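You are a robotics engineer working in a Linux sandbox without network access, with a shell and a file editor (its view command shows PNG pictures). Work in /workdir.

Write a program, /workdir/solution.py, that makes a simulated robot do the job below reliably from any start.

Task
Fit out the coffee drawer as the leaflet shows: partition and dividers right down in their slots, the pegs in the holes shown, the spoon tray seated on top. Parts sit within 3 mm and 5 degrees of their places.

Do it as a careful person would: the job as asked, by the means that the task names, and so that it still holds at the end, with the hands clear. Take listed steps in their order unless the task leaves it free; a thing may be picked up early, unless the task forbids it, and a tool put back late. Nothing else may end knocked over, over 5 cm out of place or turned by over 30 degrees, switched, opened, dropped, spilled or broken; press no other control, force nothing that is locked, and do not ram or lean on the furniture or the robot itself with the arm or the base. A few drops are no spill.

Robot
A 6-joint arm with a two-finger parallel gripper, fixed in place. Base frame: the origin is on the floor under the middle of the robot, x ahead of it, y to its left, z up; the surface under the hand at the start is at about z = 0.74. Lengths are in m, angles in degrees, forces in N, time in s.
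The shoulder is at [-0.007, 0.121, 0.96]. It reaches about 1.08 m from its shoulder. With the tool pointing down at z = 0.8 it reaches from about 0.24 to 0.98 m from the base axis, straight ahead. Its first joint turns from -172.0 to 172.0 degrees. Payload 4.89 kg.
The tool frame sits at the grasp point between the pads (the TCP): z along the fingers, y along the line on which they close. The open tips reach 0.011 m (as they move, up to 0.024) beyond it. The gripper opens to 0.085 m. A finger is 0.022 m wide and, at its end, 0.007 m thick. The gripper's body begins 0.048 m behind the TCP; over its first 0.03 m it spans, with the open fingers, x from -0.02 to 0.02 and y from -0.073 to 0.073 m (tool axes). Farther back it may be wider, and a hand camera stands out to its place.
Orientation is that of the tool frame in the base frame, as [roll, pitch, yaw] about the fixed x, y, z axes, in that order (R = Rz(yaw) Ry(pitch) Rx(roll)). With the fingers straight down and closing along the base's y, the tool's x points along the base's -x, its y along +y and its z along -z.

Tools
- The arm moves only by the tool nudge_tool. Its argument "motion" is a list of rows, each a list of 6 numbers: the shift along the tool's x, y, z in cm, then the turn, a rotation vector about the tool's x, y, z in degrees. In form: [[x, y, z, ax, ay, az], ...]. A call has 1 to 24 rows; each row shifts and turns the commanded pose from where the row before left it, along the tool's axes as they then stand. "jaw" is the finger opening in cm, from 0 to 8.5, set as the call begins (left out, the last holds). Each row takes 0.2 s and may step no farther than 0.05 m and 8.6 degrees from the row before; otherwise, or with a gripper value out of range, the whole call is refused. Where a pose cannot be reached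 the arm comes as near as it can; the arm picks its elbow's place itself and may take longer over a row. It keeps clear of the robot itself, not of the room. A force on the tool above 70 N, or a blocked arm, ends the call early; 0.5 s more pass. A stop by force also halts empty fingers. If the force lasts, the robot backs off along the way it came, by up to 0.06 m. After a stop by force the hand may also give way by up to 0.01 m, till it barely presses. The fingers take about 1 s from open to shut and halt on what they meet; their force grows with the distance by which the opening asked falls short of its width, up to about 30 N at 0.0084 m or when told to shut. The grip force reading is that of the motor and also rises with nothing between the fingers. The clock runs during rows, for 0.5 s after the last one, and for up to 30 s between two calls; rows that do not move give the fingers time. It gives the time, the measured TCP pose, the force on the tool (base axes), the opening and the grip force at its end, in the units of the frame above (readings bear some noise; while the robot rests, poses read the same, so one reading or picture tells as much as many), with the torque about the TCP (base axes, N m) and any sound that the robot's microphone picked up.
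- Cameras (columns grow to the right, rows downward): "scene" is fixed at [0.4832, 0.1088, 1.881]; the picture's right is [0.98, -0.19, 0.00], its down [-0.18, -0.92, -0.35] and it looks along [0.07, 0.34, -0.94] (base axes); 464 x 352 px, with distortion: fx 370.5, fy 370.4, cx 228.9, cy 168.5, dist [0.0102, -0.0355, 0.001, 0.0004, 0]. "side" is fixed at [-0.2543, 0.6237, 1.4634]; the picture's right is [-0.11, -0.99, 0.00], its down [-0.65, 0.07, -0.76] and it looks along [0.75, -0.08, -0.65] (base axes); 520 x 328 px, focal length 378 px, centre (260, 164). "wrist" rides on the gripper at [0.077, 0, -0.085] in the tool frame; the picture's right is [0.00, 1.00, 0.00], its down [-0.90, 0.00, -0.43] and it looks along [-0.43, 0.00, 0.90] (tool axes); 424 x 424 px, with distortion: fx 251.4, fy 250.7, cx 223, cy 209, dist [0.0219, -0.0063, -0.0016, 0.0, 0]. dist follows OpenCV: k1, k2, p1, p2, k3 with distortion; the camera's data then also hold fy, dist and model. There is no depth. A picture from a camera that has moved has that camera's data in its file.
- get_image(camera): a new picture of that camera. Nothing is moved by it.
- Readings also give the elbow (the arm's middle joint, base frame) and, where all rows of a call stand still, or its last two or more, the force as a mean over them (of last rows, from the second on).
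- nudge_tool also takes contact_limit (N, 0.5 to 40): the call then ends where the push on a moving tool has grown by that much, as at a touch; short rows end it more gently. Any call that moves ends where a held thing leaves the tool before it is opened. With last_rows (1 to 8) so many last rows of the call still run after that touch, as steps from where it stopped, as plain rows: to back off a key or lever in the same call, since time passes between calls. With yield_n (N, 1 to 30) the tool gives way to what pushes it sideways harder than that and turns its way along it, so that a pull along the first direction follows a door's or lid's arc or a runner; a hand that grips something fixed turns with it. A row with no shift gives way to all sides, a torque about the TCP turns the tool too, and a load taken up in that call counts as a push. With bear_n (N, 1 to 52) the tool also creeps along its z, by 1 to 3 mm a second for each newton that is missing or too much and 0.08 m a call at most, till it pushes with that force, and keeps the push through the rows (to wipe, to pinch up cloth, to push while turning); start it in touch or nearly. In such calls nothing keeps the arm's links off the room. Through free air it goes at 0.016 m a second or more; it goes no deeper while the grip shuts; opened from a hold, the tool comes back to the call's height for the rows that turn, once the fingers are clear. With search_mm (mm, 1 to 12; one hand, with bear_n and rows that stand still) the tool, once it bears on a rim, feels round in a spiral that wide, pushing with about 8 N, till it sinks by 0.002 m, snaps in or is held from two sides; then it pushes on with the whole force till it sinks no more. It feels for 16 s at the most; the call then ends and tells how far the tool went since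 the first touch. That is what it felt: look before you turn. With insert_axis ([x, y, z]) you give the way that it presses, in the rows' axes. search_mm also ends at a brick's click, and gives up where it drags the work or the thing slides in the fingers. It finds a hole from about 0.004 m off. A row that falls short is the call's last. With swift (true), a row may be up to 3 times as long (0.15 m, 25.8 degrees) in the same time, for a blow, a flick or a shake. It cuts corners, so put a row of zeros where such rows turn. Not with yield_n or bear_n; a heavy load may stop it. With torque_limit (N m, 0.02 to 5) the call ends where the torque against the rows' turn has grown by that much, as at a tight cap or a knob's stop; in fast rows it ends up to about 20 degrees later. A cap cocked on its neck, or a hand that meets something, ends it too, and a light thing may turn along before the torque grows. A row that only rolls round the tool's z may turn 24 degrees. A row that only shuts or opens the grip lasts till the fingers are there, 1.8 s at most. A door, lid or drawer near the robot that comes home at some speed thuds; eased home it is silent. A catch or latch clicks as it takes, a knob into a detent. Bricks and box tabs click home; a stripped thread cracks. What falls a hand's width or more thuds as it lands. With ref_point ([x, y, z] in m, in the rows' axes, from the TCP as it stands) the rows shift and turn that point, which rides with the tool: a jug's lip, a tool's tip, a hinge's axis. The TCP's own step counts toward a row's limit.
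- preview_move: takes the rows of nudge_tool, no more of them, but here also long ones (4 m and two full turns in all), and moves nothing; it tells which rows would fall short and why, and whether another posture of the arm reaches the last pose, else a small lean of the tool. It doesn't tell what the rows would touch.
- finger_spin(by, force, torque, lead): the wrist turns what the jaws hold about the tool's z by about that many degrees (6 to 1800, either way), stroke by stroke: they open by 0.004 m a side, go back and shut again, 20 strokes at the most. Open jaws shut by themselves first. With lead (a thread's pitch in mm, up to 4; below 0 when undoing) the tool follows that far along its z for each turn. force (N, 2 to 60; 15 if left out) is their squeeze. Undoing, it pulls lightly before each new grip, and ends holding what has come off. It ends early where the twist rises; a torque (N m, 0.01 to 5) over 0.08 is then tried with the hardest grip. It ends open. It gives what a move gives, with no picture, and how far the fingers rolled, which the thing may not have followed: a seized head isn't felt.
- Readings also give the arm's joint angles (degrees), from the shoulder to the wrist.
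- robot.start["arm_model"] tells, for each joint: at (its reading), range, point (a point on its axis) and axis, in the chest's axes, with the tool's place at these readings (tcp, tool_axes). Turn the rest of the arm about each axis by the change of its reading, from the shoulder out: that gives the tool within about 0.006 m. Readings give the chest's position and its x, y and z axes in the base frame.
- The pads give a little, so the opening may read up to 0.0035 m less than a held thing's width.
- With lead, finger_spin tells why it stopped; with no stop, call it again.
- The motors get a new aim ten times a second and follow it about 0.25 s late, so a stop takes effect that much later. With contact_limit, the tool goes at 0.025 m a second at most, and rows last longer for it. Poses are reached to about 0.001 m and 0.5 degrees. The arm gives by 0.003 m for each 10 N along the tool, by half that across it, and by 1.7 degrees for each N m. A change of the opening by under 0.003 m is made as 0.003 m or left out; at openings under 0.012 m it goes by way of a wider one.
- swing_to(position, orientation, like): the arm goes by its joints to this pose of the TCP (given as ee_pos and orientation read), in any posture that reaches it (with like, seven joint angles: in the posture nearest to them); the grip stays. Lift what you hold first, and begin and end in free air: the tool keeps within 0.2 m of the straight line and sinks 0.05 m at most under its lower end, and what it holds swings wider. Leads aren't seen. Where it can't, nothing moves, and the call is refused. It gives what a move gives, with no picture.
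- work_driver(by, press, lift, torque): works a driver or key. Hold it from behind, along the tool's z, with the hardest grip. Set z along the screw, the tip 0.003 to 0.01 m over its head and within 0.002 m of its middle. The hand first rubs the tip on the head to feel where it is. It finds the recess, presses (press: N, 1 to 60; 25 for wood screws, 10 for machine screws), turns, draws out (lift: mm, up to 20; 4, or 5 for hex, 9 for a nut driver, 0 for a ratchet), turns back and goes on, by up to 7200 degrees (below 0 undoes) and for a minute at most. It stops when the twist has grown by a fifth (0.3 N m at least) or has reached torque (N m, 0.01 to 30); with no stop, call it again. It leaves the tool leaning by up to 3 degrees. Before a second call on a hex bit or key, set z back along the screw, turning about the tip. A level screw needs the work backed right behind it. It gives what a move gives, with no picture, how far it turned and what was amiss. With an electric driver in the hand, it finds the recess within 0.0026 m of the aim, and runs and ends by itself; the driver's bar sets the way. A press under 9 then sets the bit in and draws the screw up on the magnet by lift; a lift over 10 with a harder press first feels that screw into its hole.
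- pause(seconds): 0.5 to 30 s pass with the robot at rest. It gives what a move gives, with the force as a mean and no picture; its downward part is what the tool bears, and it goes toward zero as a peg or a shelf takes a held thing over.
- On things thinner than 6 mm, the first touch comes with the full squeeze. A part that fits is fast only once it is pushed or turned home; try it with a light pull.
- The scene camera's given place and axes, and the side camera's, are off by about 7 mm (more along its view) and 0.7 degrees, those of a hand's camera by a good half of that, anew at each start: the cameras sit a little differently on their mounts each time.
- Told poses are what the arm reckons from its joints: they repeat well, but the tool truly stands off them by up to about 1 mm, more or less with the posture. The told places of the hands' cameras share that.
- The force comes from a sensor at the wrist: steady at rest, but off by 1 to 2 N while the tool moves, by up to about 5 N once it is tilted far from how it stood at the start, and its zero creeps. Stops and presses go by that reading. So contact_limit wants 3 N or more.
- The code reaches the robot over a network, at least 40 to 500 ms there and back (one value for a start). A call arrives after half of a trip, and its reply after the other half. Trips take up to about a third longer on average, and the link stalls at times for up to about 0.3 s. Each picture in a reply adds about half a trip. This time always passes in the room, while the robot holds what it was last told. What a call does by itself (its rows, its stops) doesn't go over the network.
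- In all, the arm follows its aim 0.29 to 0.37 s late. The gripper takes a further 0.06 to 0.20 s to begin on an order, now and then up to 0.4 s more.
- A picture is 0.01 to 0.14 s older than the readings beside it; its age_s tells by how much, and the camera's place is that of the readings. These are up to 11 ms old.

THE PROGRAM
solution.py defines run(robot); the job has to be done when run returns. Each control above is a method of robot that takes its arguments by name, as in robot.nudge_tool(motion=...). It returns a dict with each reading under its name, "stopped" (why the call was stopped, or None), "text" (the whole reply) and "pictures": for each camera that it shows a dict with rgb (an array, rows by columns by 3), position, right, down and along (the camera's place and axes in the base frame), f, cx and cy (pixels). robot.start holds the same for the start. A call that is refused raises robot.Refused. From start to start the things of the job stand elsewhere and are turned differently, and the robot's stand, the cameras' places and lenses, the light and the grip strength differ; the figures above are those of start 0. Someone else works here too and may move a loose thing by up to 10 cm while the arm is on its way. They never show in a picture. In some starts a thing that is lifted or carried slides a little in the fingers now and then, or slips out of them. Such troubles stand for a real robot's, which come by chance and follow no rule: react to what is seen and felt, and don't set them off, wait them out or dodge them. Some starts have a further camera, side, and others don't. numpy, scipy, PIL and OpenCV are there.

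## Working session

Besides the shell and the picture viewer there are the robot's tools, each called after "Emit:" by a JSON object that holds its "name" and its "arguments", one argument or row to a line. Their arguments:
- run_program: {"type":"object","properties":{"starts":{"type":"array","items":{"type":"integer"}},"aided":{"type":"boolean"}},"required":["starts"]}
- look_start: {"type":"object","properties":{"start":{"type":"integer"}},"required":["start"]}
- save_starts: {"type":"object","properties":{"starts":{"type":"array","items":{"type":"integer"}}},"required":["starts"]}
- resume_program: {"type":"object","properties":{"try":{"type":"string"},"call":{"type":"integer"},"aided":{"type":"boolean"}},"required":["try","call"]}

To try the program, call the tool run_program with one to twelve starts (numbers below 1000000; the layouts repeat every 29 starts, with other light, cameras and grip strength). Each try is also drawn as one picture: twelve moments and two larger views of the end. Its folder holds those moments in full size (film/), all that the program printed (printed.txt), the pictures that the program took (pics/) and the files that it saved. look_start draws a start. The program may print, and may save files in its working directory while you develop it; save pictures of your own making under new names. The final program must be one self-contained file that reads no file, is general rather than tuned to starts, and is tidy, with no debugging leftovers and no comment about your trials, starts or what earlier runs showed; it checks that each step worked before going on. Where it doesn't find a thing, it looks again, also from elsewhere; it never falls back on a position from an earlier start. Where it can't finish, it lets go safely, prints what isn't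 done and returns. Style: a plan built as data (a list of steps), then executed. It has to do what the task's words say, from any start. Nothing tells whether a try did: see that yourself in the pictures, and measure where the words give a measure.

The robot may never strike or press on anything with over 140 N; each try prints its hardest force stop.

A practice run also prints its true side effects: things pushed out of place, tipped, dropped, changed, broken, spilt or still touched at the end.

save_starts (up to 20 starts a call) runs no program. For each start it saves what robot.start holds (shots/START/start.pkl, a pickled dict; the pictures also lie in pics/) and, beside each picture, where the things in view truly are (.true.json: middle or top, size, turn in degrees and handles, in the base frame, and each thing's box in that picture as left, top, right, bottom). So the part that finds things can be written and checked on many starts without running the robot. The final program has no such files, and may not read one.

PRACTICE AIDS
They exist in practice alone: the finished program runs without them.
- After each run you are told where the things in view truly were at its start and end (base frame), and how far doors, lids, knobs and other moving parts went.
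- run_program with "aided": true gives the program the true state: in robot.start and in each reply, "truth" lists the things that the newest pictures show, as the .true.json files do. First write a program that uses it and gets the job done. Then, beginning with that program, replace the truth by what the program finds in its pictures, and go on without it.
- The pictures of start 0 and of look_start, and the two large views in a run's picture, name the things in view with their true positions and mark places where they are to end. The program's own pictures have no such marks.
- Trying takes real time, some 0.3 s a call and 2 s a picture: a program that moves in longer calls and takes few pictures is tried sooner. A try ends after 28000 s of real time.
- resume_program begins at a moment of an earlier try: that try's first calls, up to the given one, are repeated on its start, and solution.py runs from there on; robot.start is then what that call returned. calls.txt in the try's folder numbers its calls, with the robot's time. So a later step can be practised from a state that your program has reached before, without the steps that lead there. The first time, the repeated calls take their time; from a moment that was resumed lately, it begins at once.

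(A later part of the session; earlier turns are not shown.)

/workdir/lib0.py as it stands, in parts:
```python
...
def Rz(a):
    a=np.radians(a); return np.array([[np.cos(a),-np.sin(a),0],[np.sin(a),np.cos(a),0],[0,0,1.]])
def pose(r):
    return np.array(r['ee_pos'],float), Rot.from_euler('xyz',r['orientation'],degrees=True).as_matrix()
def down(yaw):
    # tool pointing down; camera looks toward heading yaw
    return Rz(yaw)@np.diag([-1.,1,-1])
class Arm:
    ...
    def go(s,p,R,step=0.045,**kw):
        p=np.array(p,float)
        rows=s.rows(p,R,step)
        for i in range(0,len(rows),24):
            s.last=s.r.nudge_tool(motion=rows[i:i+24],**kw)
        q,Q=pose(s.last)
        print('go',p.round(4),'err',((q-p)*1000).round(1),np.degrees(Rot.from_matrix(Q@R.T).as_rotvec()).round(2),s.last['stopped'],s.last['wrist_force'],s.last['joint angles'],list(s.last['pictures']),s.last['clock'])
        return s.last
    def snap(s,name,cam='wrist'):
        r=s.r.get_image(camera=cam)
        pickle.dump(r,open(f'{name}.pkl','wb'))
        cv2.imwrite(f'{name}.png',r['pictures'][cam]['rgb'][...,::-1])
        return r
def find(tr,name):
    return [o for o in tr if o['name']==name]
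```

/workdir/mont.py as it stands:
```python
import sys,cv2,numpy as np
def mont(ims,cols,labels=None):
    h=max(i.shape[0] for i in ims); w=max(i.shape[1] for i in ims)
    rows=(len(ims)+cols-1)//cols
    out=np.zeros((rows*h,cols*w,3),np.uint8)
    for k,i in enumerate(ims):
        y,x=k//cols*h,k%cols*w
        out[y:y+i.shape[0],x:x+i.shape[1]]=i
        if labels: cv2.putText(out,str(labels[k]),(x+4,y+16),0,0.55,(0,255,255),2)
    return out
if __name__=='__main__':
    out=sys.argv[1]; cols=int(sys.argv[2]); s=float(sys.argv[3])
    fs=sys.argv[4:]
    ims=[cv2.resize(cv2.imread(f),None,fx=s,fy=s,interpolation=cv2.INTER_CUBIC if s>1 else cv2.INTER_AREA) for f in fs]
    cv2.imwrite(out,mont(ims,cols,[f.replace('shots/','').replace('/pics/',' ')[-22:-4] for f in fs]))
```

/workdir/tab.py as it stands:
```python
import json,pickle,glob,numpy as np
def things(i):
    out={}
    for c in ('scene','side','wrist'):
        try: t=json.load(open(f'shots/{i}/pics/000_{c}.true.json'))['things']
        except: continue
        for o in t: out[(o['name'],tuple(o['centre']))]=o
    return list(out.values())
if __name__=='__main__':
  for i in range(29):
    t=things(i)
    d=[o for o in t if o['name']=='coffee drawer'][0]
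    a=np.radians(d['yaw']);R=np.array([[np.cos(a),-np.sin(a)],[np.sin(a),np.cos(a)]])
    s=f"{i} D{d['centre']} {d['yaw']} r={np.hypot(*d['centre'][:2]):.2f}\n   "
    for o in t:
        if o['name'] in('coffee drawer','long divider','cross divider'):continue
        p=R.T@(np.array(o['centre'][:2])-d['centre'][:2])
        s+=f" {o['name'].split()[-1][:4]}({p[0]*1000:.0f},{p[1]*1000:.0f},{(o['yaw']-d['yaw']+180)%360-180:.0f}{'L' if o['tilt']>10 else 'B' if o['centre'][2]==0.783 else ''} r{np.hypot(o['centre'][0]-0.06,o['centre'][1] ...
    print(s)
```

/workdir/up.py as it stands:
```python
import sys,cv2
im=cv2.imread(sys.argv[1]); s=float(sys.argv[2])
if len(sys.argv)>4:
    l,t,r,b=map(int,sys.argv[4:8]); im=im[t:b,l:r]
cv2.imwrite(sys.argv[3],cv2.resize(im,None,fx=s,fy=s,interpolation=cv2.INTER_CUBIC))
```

View /workdir/v/a.png

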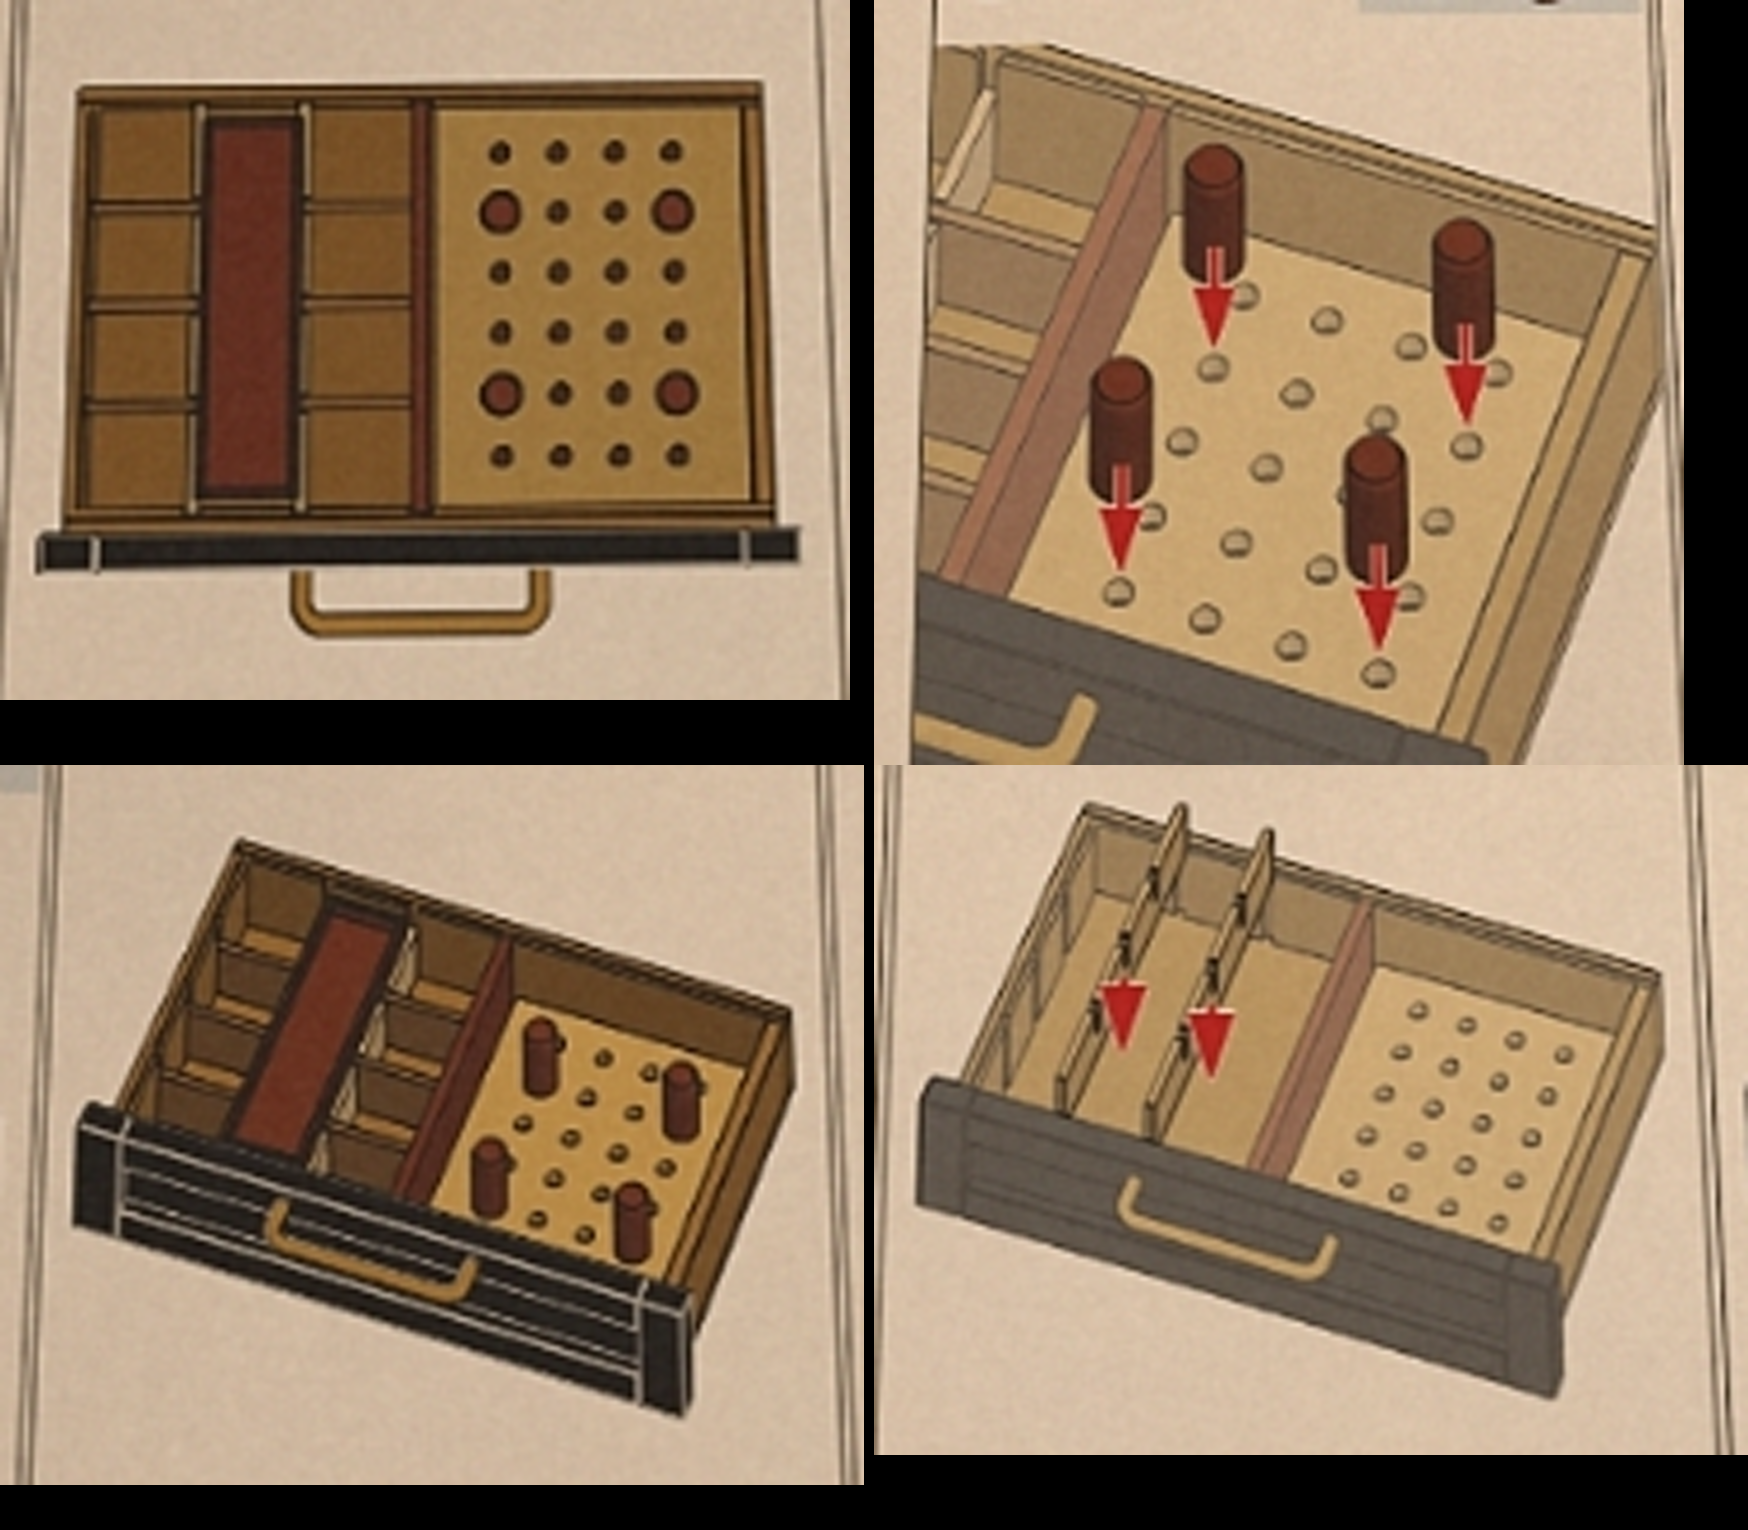

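View /workdir/v/b.png

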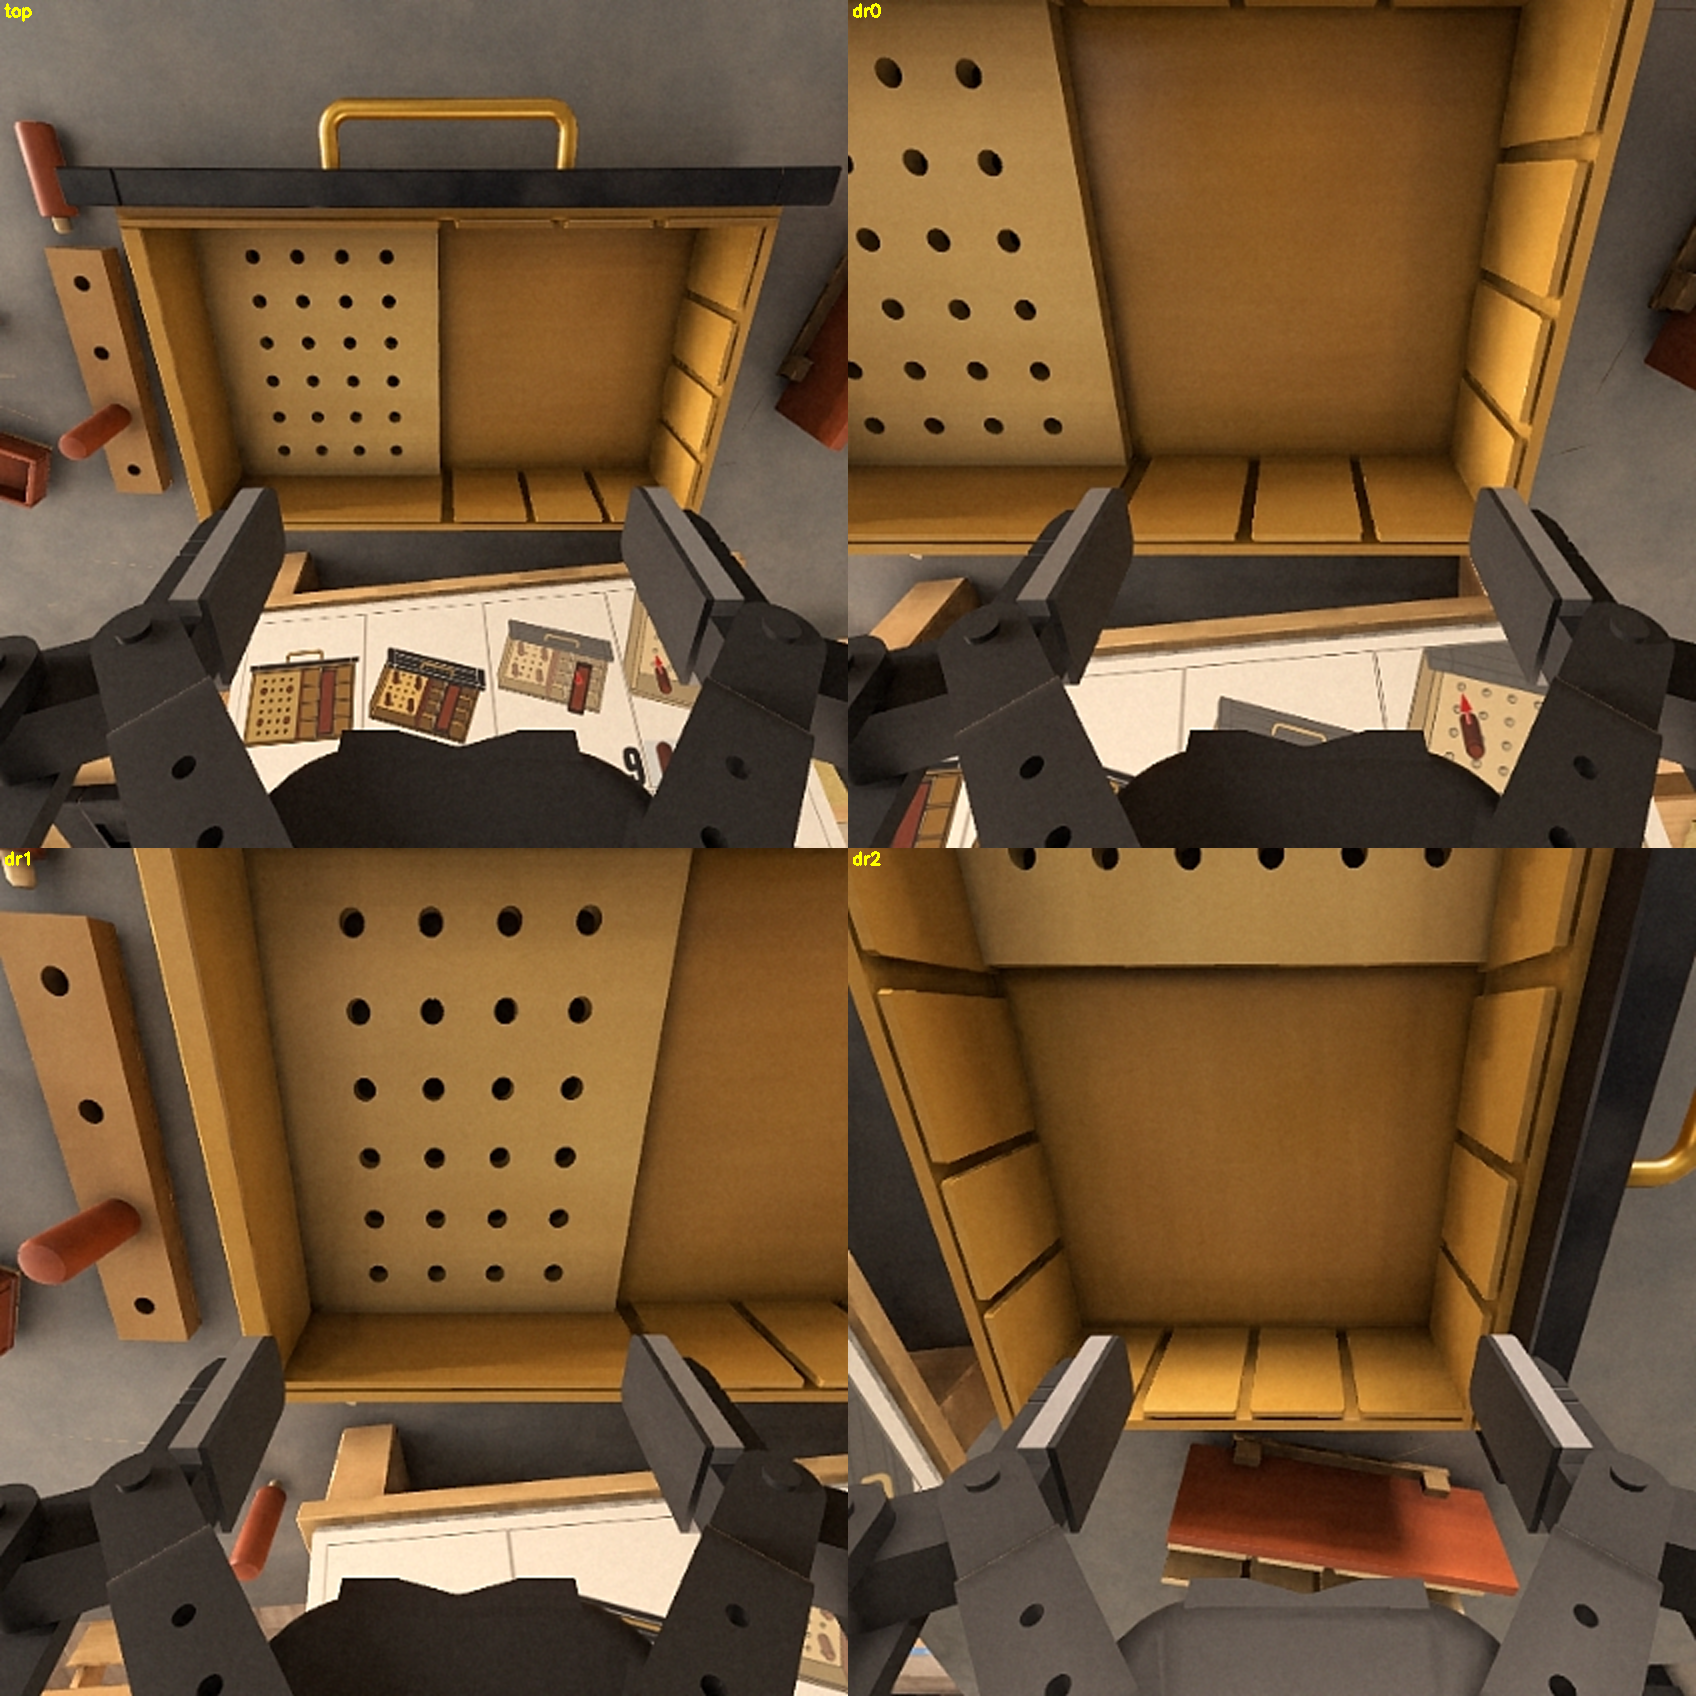

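View /workdir/v/c.png

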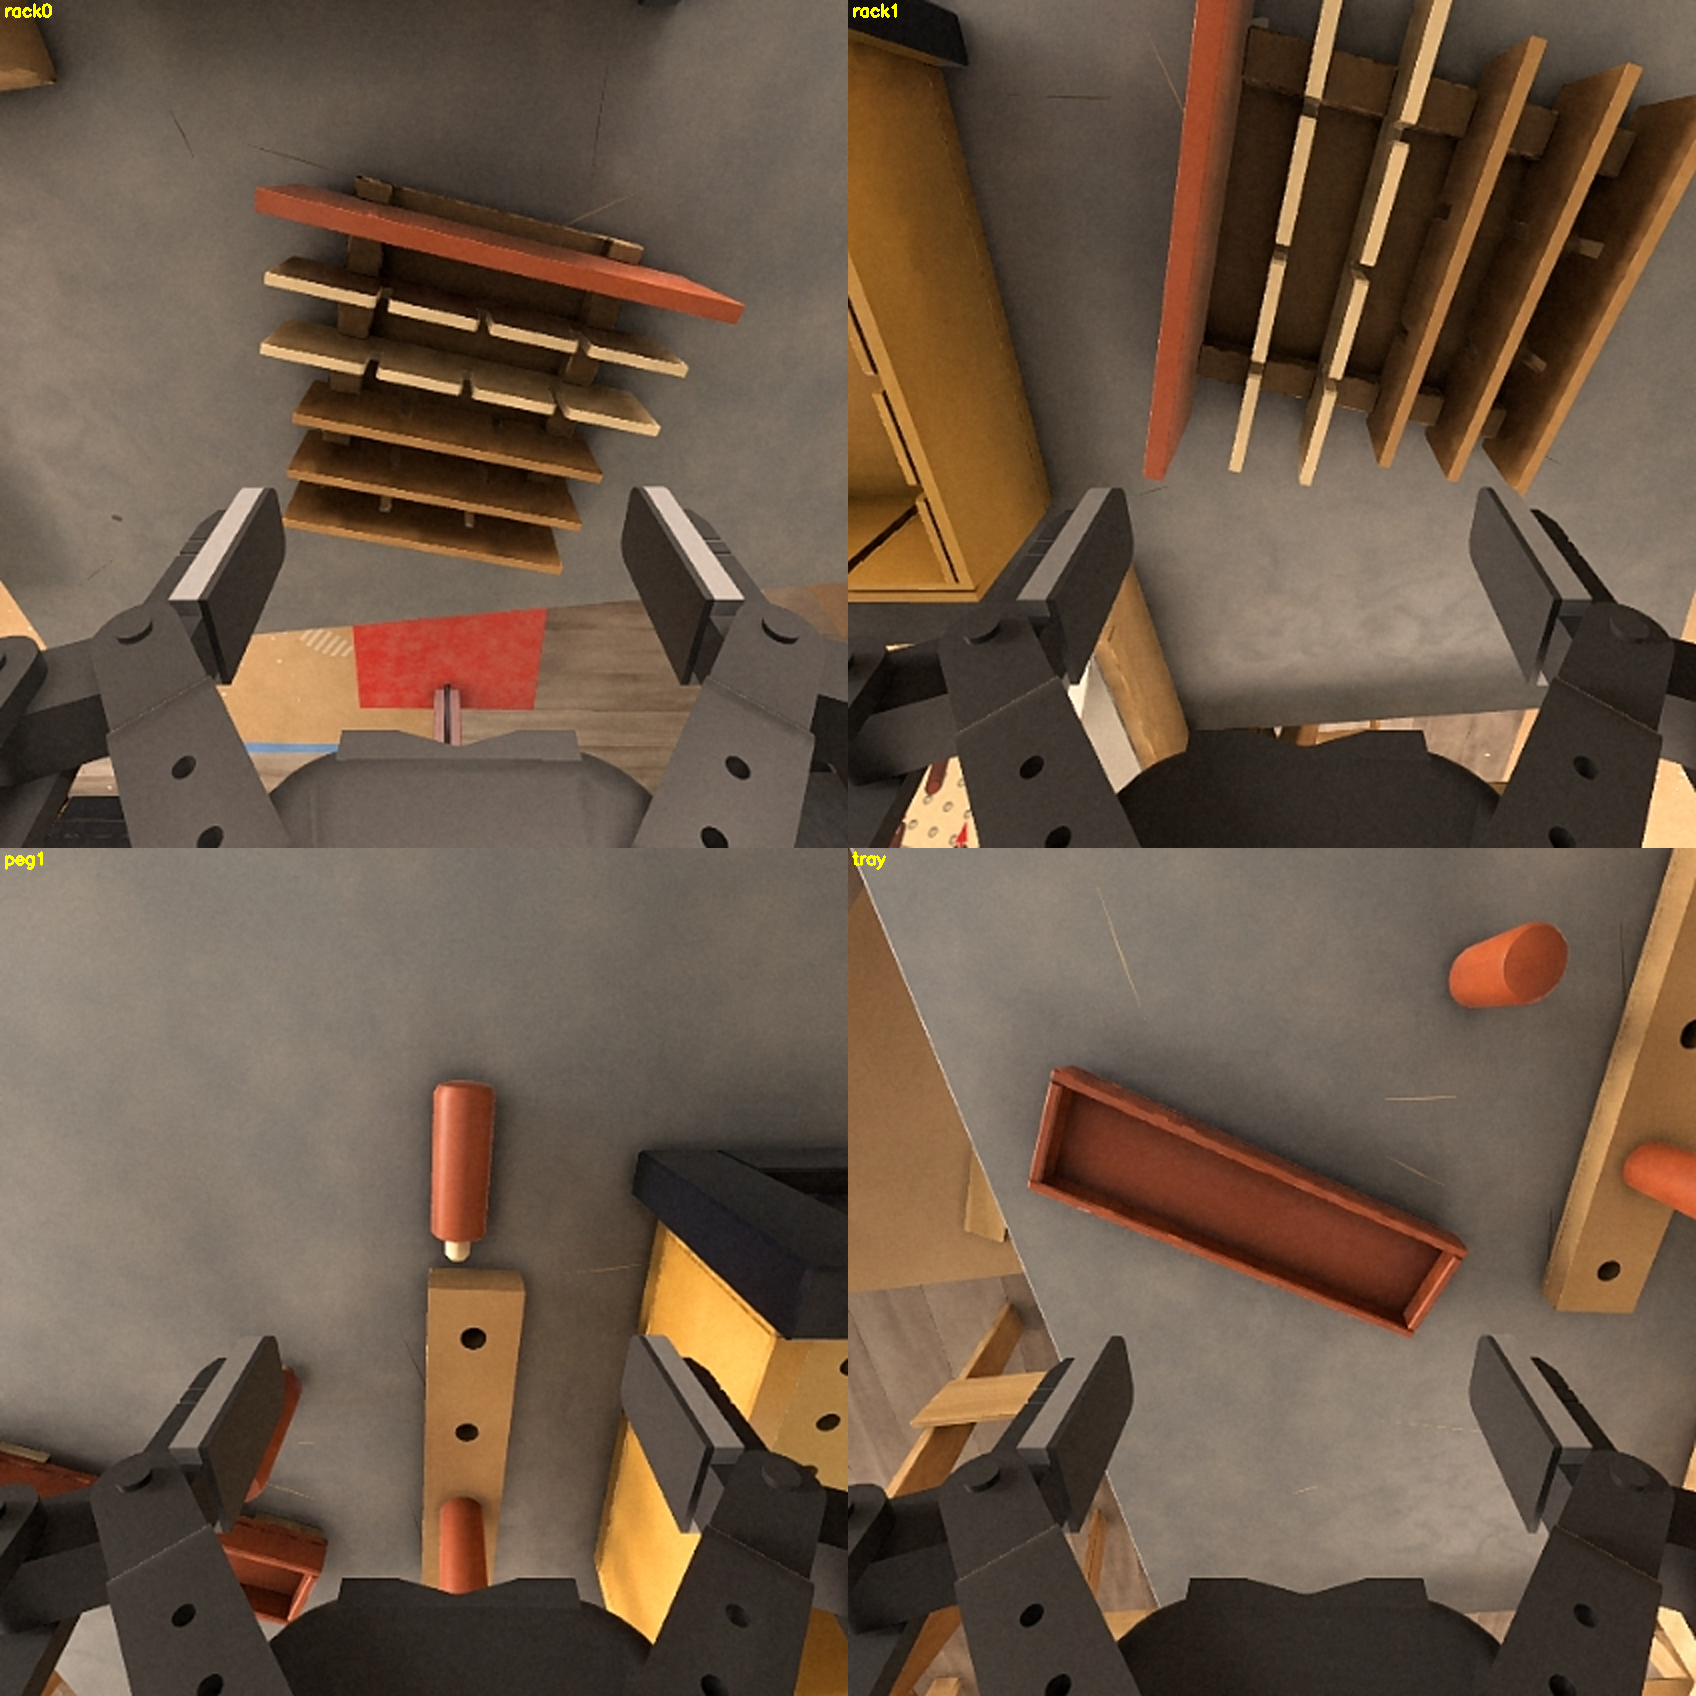

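```bash
cd /workdir
cat > cam.py <<'E'
import numpy as np, cv2
from scipy.spatial.transform import Rotation as Rot
def camR(c): return np.array([c['right'],c['down'],c['along']],float).T
def proj(c,P,R=None,p=None):
    R=camR(c) if R is None else R; p=np.array(c['position']) if p is None else p
    q=(np.asarray(P,float)-p)@R
    x,y=q[...,0]/q[...,2],q[...,1]/q[...,2]
    k1,k2,p1,p2,k3=c.get('dist',np.zeros(5))
    r2=x*x+y*y; g=1+k1*r2+k2*r2*r2+k3*r2**3
    xd=x*g+2*p1*x*y+p2*(r2+2*x*x); yd=y*g+p1*(r2+2*y*y)+2*p2*x*y
    return np.stack([c['f']*xd+c['cx'],c.get('fy',c['f'])*yd+c['cy']],-1)
E
python3 - <<'E'
import pickle,numpy as np,cv2
from cam import *
from lib0 import *
from tab import things
from mont import mont
ims=[];lab=[]
for i in range(29):
    s=pickle.load(open(f'shots/{i}/start.pkl','rb'))
    p,R=pose(s); c=s['pictures']['wrist']
    print(i,(R.T@(c['position']-p)).round(4),(R.T@c['along']).round(3),(R.T@c['right']).round(3),c['rgb'].shape,c['f'],c.get('fy'),c['cx'],c['cy'],c.get('dist'),'|',s['pictures']['scene']['rgb'].shape,s['pictures']['scene']['f'],s['pictures']['scene']['position'], s['arm_model']['point'][0])
    lf=[o for o in things(i) if o['name']=='leaflet']
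    # find sheet by the drawer's side
    for cn in ('side','scene'):
        pass
E
```

```text
0 [ 0.0766  0.0002 -0.0851] [-0.429 -0.001  0.903] [0.001 1.    0.001] (424, 424, 3) 251.4 250.7 223.0 209.0 [ 0.0219 -0.0063 -0.0016  0.      0.    ] | (352, 464, 3) 370.5 [0.4832 0.1088 1.881 ] [0.06, 0.0, 0.0]
1 [ 0.077   0.0004 -0.0847] [-0.431 -0.002  0.902] [-0.001  1.     0.002] (424, 424, 3) 251.4 250.7 223.0 209.0 [ 0.0219 -0.0063 -0.0016  0.      0.    ] | (352, 464, 3) 381.7 [0.4414 0.2222 1.9039] [0.06, 0.0, 0.0]
2 [ 0.077   0.0003 -0.0849] [-0.431 -0.002  0.902] [-0.001  1.     0.001] (424, 424, 3) 251.4 250.7 223.0 209.0 [ 0.0219 -0.0063 -0.0016  0.      0.    ] | (352, 464, 3) 487.9 [ 0.2995 -0.092   2.1723] [0.06, 0.0, 0.0]
3 [ 0.0773 -0.0001 -0.0848] [-0.431 -0.     0.902] [0.    1.    0.001] (424, 424, 3) 251.4 250.7 223.0 209.0 [ 0.0219 -0.0063 -0.0016  0.      0.    ] | (352, 464, 3) 414.9 [ 0.3717 -0.1836  1.8673] [0.06, 0.0, 0.0]
4 [ 0.0772  0.0006 -0.0847] [-0.431  0.     0.902] [ 0.  1. -0.] (424, 424, 3) 251.4 250.7 223.0 209.0 [ 0.0219 -0.0063 -0.0016  0.      0.    ] | (352, 464, 3) 386.5 [0.406  0.1422 1.903 ] [0.06, 0.0, 0.0]
5 [ 0.0769  0.0004 -0.0849] [-0.43   0.     0.903] [-0.  1. -0.] (424, 424, 3) 251.4 250.7 223.0 209.0 [ 0.0219 -0.0063 -0.0016  0.      0.    ] | (352, 464, 3) 487.9 [0.0767 0.1304 2.1812] [0.06, 0.0, 0.0]
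6 [ 0.077  -0.0005 -0.0847] [-0.43   0.002  0.903] [ 0.001  1.    -0.002] (424, 424, 3) 251.4 250.7 223.0 209.0 [ 0.0219 -0.0063 -0.0016  0.      0.    ] | (352, 464, 3) 377.1 [ 0.4099 -0.1869  1.9226] [0.06, 0.0, 0.0]
7 [ 0.077  -0.0004 -0.0849] [-0.431 -0.     0.902] [0.001 1.    0.001] (424, 424, 3) 251.4 250.7 223.0 209.0 [ 0.0219 -0.0063 -0.0016  0.      0.    ] | (352, 464, 3) 388.5 [0.3738 0.2317 1.8937] [0.06, 0.0, 0.0]
8 [ 0.0772  0.0001 -0.0851] [-0.43   0.     0.903] [-0.  1. -0.] (424, 424, 3) 251.4 250.7 223.0 209.0 [ 0.0219 -0.0063 -0.0016  0.      0.    ] | (352, 464, 3) 413.4 [0.4147 0.1083 1.8661] [0.06, 0.0, 0.0]
9 [ 0.0774 -0.     -0.0851] [-0.43   0.001  0.903] [0.002 1.    0.   ] (424, 424, 3) 251.4 250.7 223.0 209.0 [ 0.0219 -0.0063 -0.0016  0.      0.    ] | (352, 464, 3) 386.9 [ 0.8646 -0.1291  1.9485] [0.06, 0.0, 0.0]
10 [ 0.0768  0.0005 -0.085 ] [-0.43   0.001  0.903] [-0.     1.    -0.001] (424, 424, 3) 251.4 250.7 223.0 209.0 [ 0.0219 -0.0063 -0.0016  0.      0.    ] | (352, 464, 3) 391.1 [0.2548 0.2639 1.8704] [0.06, 0.0, 0.0]
11 [ 0.0764  0.0002 -0.085 ] [-0.43  -0.     0.903] [-0.001  1.    -0.   ] (424, 424, 3) 251.4 250.7 223.0 209.0 [ 0.0219 -0.0063 -0.0016  0.      0.    ] | (352, 464, 3) 487.9 [0.2066 0.2626 2.2711] [0.06, 0.0, 0.0]
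12 [ 0.0765  0.0002 -0.0853] [-0.43  -0.002  0.903] [-0.     1.     0.002] (424, 424, 3) 251.4 250.7 223.0 209.0 [ 0.0219 -0.0063 -0.0016  0.      0.    ] | (352, 464, 3) 364.5 [ 0.1101 -0.4595  1.931 ] [0.06, 0.0, 0.0]
13 [ 0.0768 -0.0005 -0.085 ] [-0.43   0.     0.903] [-0.001  1.    -0.001] (424, 424, 3) 251.4 250.7 223.0 209.0 [ 0.0219 -0.0063 -0.0016  0.      0.    ] | (352, 464, 3) 340.9 [0.6037 0.0852 1.8799] [0.06, 0.0, 0.0]
14 [ 0.0767 -0.0002 -0.0853] [-0.43  -0.     0.903] [0. 1. 0.] (424, 424, 3) 251.4 250.7 223.0 209.0 [ 0.0219 -0.0063 -0.0016  0.      0.    ] | (352, 464, 3) 319.6 [7.2330e-01 7.0000e-04 1.8404e+00] [0.06, 0.0, 0.0]
15 [ 0.0771 -0.0002 -0.0847] [-0.431 -0.001  0.902] [0.001 1.    0.002] (424, 424, 3) 251.4 250.7 223.0 209.0 [ 0.0219 -0.0063 -0.0016  0.      0.    ] | (352, 464, 3) 380.1 [0.6815 0.0924 1.8932] [0.06, 0.0, 0.0]
16 [ 0.0764 -0.     -0.0848] [-0.43   0.     0.903] [-0.001  1.    -0.001] (424, 424, 3) 251.4 250.7 223.0 209.0 [ 0.0219 -0.0063 -0.0016  0.      0.    ] | (352, 464, 3) 421.8 [ 0.4497 -0.2868  1.8544] [0.06, 0.0, 0.0]
17 [ 0.0766 -0.0005 -0.0852] [-0.432 -0.001  0.902] [-0.001  1.     0.   ] (424, 424, 3) 251.4 250.7 223.0 209.0 [ 0.0219 -0.0063 -0.0016  0.      0.    ] | (352, 464, 3) 346.7 [0.1754 0.3542 1.849 ] [0.06, 0.0, 0.0]
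18 [ 0.0766  0.0004 -0.0851] [-0.43  -0.001  0.903] [-0.001  1.     0.   ] (424, 424, 3) 251.4 250.7 223.0 209.0 [ 0.0219 -0.0063 -0.0016  0.      0.    ] | (352, 464, 3) 386.5 [0.5071 0.1864 1.9056] [0.06, 0.0, 0.0]
19 [ 0.0771 -0.0001 -0.0848] [-0.43  -0.     0.903] [-0.  1.  0.] (424, 424, 3) 251.4 250.7 223.0 209.0 [ 0.0219 -0.0063 -0.0016  0.      0.    ] | (352, 464, 3) 385.5 [0.6579 0.048  1.8729] [0.06, 0.0, 0.0]
20 [ 0.0763 -0.0001 -0.0848] [-0.431 -0.001  0.903] [0.    1.    0.001] (424, 424, 3) 251.4 250.7 223.0 209.0 [ 0.0219 -0.0063 -0.0016  0.      0.    ] | (352, 464, 3) 487.9 [0.3726 0.0053 2.2366] [0.06, 0.0, 0.0]
21 [ 0.0774 -0.0001 -0.0851] [-0.429 -0.     0.903] [-0.001  1.    -0.   ] (424, 424, 3) 251.4 250.7 223.0 209.0 [ 0.0219 -0.0063 -0.0016  0.      0.    ] | (352, 464, 3) 418.9 [0.4997 0.0586 1.8865] [0.06, 0.0, 0.0]
22 [ 0.0772 -0.0003 -0.0853] [-0.43  -0.002  0.903] [-0.002  1.     0.001] (424, 424, 3) 251.4 250.7 223.0 209.0 [ 0.0219 -0.0063 -0.0016  0.      0.    ] | (352, 464, 3) 455.4 [ 0.3786 -0.3825  1.9152] [0.06, 0.0, 0.0]
23 [ 0.0773  0.0005 -0.0849] [-0.43  -0.001  0.903] [-0.     1.     0.001] (424, 424, 3) 251.4 250.7 223.0 209.0 [ 0.0219 -0.0063 -0.0016  0.      0.    ] | (352, 464, 3) 327.0 [0.6895 0.0067 1.8123] [0.06, 0.0, 0.0]
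24 [ 0.0767 -0.0001 -0.0847] [-0.431 -0.001  0.902] [0.    1.    0.001] (424, 424, 3) 251.4 250.7 223.0 209.0 [ 0.0219 -0.0063 -0.0016  0.      0.    ] | (352, 464, 3) 487.9 [0.4559 0.0527 2.2412] [0.06, 0.0, 0.0]
25 [ 0.0768  0.0005 -0.0852] [-0.431 -0.001  0.902] [0.    1.    0.001] (424, 424, 3) 251.4 250.7 223.0 209.0 [ 0.0219 -0.0063 -0.0016  0.      0.    ] | (352, 464, 3) 338.3 [0.0754 0.3596 1.9105] [0.06, 0.0, 0.0]
26 [ 0.0772  0.     -0.085 ] [-0.431 -0.003  0.902] [-0.001  1.     0.003] (424, 424, 3) 251.4 250.7 223.0 209.0 [ 0.0219 -0.0063 -0.0016  0.      0.    ] | (352, 464, 3) 312.3 [0.1467 0.4393 1.9156] [0.06, 0.0, 0.0]
27 [ 0.0766 -0.0003 -0.0848] [-0.432  0.     0.902] [-0.     1.    -0.001] (424, 424, 3) 251.4 250.7 223.0 209.0 [ 0.0219 -0.0063 -0.0016  0.      0.    ] | (352, 464, 3) 359.7 [0.5616 0.4745 1.9148] [0.06, 0.0, 0.0]
28 [ 0.0767  0.0005 -0.0847] [-0.432 -0.003  0.902] [-0.001  1.     0.003] (424, 424, 3) 251.4 250.7 223.0 209.0 [ 0.0219 -0.0063 -0.0016  0.      0.    ] | (352, 464, 3) 386.4 [ 0.428  -0.2163  1.9159] [0.06, 0.0, 0.0]
```

```bash
cd /workdir; cat > body.py <<'E'
def Ry(a): return Rot.from_rotvec([0,np.radians(a),0]).as_matrix()
def Rx(a): return Rot.from_rotvec([np.radians(a),0,0]).as_matrix()
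def run(robot):
    a=Arm(robot)
    tr=robot.start['truth']
    d=find(tr,'coffee drawer')[0]
    D=np.array(d['centre']); D[2]=0; yaw=d['yaw']
    W=lambda x,y,z: D+Rz(yaw)@np.array([x,y,z])
    k=[0]
    def view(target,h,tilt,dist,name='v',roll=0):
        R=down(yaw+h)@Ry(-tilt)@Rx(roll)
        dirn=R@np.array([-0.15,0,1]); dirn/=np.linalg.norm(dirn)
        cam=target-dirn*dist
        a.go(cam-R@np.array([0.077,0,-0.085]),R); a.snap(f'{name}{k[0]:02d}'); k[0]+=1
    for h,t,ds in [(90,0,0.4),(90,0,0.25),(135,0,0.28),(180,0,0.28),(180,30,0.28),(90,30,0.28),(90,-20,0.28),(45,0,0.28),(0,0,0.28),(0,30,0.28),(-60,0,0.3),(0,0,0.4)]:
        view(W(0.06,0.01,0.76),h,t,ds)
    view(W(-0.09,0.02,0.76),90,0,0.3)
    for x in (-0.12,-0.06,0.0):
        view(W(x,0.11,0.8),90,10,0.19)
    for x in (0,-0.09):
        view(W(x,-0.09,0.82),90,-5,0.17)
    for y in (-0.05,0.05):
        view(W(-0.17,y,0.81),180,10,0.17)
    view(W(-0.17,0.0,0.8),180,40,0.2)
    view(W(-0.06,0.11,0.8),90,45,0.22)
    view(W(-0.06,0,0.8),90,0,0.3)
    def rd(tag):
        r=robot.get_image(camera='wrist'); p,R=pose(r); c=r['pictures']['wrist']
        print(tag,r['ee_pos'],r['orientation'],(c['position']-R@np.array([0.077,0,-0.085])).round(4),c['position'],c['along'],r['wrist_force'])
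    rd('0')
    for i in range(3):
        robot.nudge_tool(motion=[[0]*6]); rd('zero')
    for i in range(5):
        robot.nudge_tool(motion=[[0.03,0,0,0,0,0]]); rd('x.3')
    for i in range(5):
        robot.nudge_tool(motion=[[-0.03,0,0,0,0,0]]); rd('-x.3')
    for i in range(2):
        robot.nudge_tool(motion=[[0,4,0,0,0,0]]*3); rd('y+')
        robot.pause(seconds=1); rd('pause')
        robot.nudge_tool(motion=[[0,-4,0,0,0,0]]*3); rd('y-')
        robot.nudge_tool(motion=[[0]*6]*2); rd('zero')
    print(robot.preview_move(motion=[[0,0,5,0,0,0]]))
    print(robot.preview_move(motion=[[-60,0,5,0,0,0]]))
    for j in (6,4,2.5,1.5,0.6,0):
        r=robot.nudge_tool(motion=[[0]*6],jaw=j); print(r['clock'],r['finger_gap'],r['grip_force']); a.snap(f'jaw{j}')
E
cat lib0.py body.py > solution.py
```

```text
(no output)
```

Emit:
{"name": "run_program", "arguments": {
  "starts": [22],
  "aided": true
}}

```text
start 22: the program crashed; ended at 47 s after 47 calls; force stops 0; side effects: none; picture: runs/005_start22/film.png
truly, at the start (base frame, m): coffee drawer middle [0.628, -0.174, 0.793], turned -89.0 degrees; drawer partition middle [0.668, 0.141, 0.781], turned -10.0 degrees; long divider middle [0.674, 0.176, 0.771], turned -10.0 degrees; long divider middle [0.68, 0.212, 0.771], turned -10.0 degrees; cross divider middle [0.686, 0.247, 0.771], turned -10.0 degrees; cross divider middle [0.692, 0.282, 0.771], turned -10.0 degrees; cross divider middle [0.699, 0.318, 0.771], turned -10.0 degrees; saucer peg middle [0.543, -0.501, 0.774], turned 103.0 degrees; saucer peg middle [0.638, -0.509, 0.774], turned -12.0 degrees; saucer peg middle [0.701, -0.486, 0.774], turned 102.0 degrees; saucer peg middle [0.781, -0.492, 0.751], turned -2.0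 degrees; spoon tray middle [0.746, -0.627, 0.754], turned -8.0 degrees; slotted divider holder middle [0.683, 0.229, 0.75], turned -100.0 degrees
truly, at the end (base frame, m): coffee drawer middle [0.628, -0.174, 0.793], turned -89.0 degrees; drawer partition middle [0.668, 0.141, 0.781], turned -10.0 degrees; long divider middle [0.674, 0.176, 0.771], turned -10.0 degrees; long divider middle [0.68, 0.212, 0.771], turned -10.0 degrees; cross divider middle [0.686, 0.247, 0.771], turned -10.0 degrees; cross divider middle [0.692, 0.282, 0.771], turned -10.0 degrees; cross divider middle [0.699, 0.318, 0.771], turned -10.0 degrees; saucer peg middle [0.543, -0.501, 0.774], turned 103.0 degrees; saucer peg middle [0.638, -0.509, 0.774], turned -12.0 degrees; saucer peg middle [0.701, -0.486, 0.774], turned 102.0 degrees; saucer peg middle [0.781, -0.492, 0.751], turned -2.0 degrees; spoon tray middle [0.746, -0.627, 0.754], turned -8.0 degrees; leaflet middle [0.938, -0.125, 0.949], turned -82.0 degrees; drilled peg block middle [0.719, -0.43, 0.75], turned -86.0 degrees; slotted divider holder middle [0.683, 0.229, 0.75], turned -100.0 degrees
-0.5 -0.2] [ 0.12  0.19 -0.1 ] None [-0.4, 0.1, -0.1] [-37.3, 17.7, 0.0, 94.9, 112.4, 90.0, 111.9] [] 23.6
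go [ 0.6394 -0.2515  1.0706] err [-0.3  0.4  0. ] [-0.2 -0.1  0. ] None [-0.1, -0.2, -0.6] [-35.6, 17.5, 0.0, 80.3, 98.0, 90.1, 53.4] [] 26.0
go [ 0.6789 -0.0831  0.9717] err [0.4 0.5 0.7] [-0.1  0.2  0. ] None [-0.6, -0.5, 0.4] [-19.9, 20.1, 0.0, 91.5, 111.5, 90.1, -20.9] [] 29.2
go [ 0.7661 -0.0516  0.9098] err [-0.5  0.2  0.5] [0.39 0.01 0.07] None [-0.3, -0.4, 0.2] [-16.2, 30.2, 0.0, 89.6, 129.2, 86.7, -16.9] [] 30.6
go [ 0.7671 -0.1116  0.9098] err [0.7 0.2 0.4] [ 0.01 -0.3  -0.  ] None [0.2, -0.1, -0.4] [-21.0, 31.2, 0.0, 88.1, 128.9, 86.2, -21.7] [] 31.8
go [ 0.7682 -0.1716  0.9098] err [-0.4 -0.7 -0.2] [ 0.19  0.3  -0.07] None [0.6, 0.0, -0.1] [-25.8, 32.9, 0.0, 85.0, 126.5, 85.5, -26.3] [] 33.0
go [ 0.5968 -0.1745  0.8983] err [ 0.3  0.7 -0.7] [-0.19 -0.4   0.02] None [0.1, -0.1, -0.1] [-30.5, 19.2, 0.0, 104.2, 119.6, 92.6, -31.4] [] 34.6
go [ 0.5953 -0.0846  0.8983] err [-0.4  0.2 -0.2] [-0.11  0.4  -0.09] None [-0.5, 0.1, 0.3] [-22.3, 16.8, 0.0, 107.1, 119.0, 92.2, -23.1] [] 35.8
go [0.5744 0.0317 0.9008] err [-0.1  0.1  0.3] [-0.1  -0.2  -0.03] None [0.4, -0.6, 0.5] [-16.2, 11.0, 0.0, 115.4, 123.7, 80.5, -107.4] [] 39.0
go [0.6744 0.0334 0.9008] err [ 0.3 -0.4 -0.5] [-0.1 -0.  -0.1] None [-0.1, -0.1, 0.4] [-13.4, 23.3, 0.0, 98.6, 119.5, 80.4, -104.5] [] 40.4
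go [ 0.6257 -0.0403  0.9168] err [ 0.7 -0.4  0.5] [ 0.   -0.15 -0.03] None [2.0, -0.8, 1.0] [-31.9, 22.6, 0.0, 99.5, 97.7, 57.2, -130.3] [] 42.0
go [ 0.6746 -0.1132  0.9251] err [-0.2  0.3 -0.7] [0.35 0.11 0.05] None [1.8, -0.7, -0.3] [-31.8, 20.1, 0.0, 126.5, 186.4, 67.3, -24.3] [] 45.2
go [ 0.6594 -0.1134  1.0117] err [-0.6  0.1  0.5] [-0.1 -0.  -0. ] None [0.1, 0.0, 0.0] [-23.3, 16.3, 0.0, 90.5, 106.9, 90.1, -24.3] [] 47.2
Traceback (most recent call last):
  File "solution.py", line 66, in run
    rd('0')
    ~~^^^^^
  File "solution.py", line 64, in rd
    r=robot.get_image(camera='wrist'); p,R=pose(r); c=r['pictures']['wrist']
                                           ~~~~^^^
  File "solution.py", line 6, in pose
    return np.array(r['ee_pos'],float), Rot.from_euler('xyz',r['orientation'],degrees=True).as_matrix()
                    ~^^^^^^^^^^
KeyError: 'ee_pos'
```

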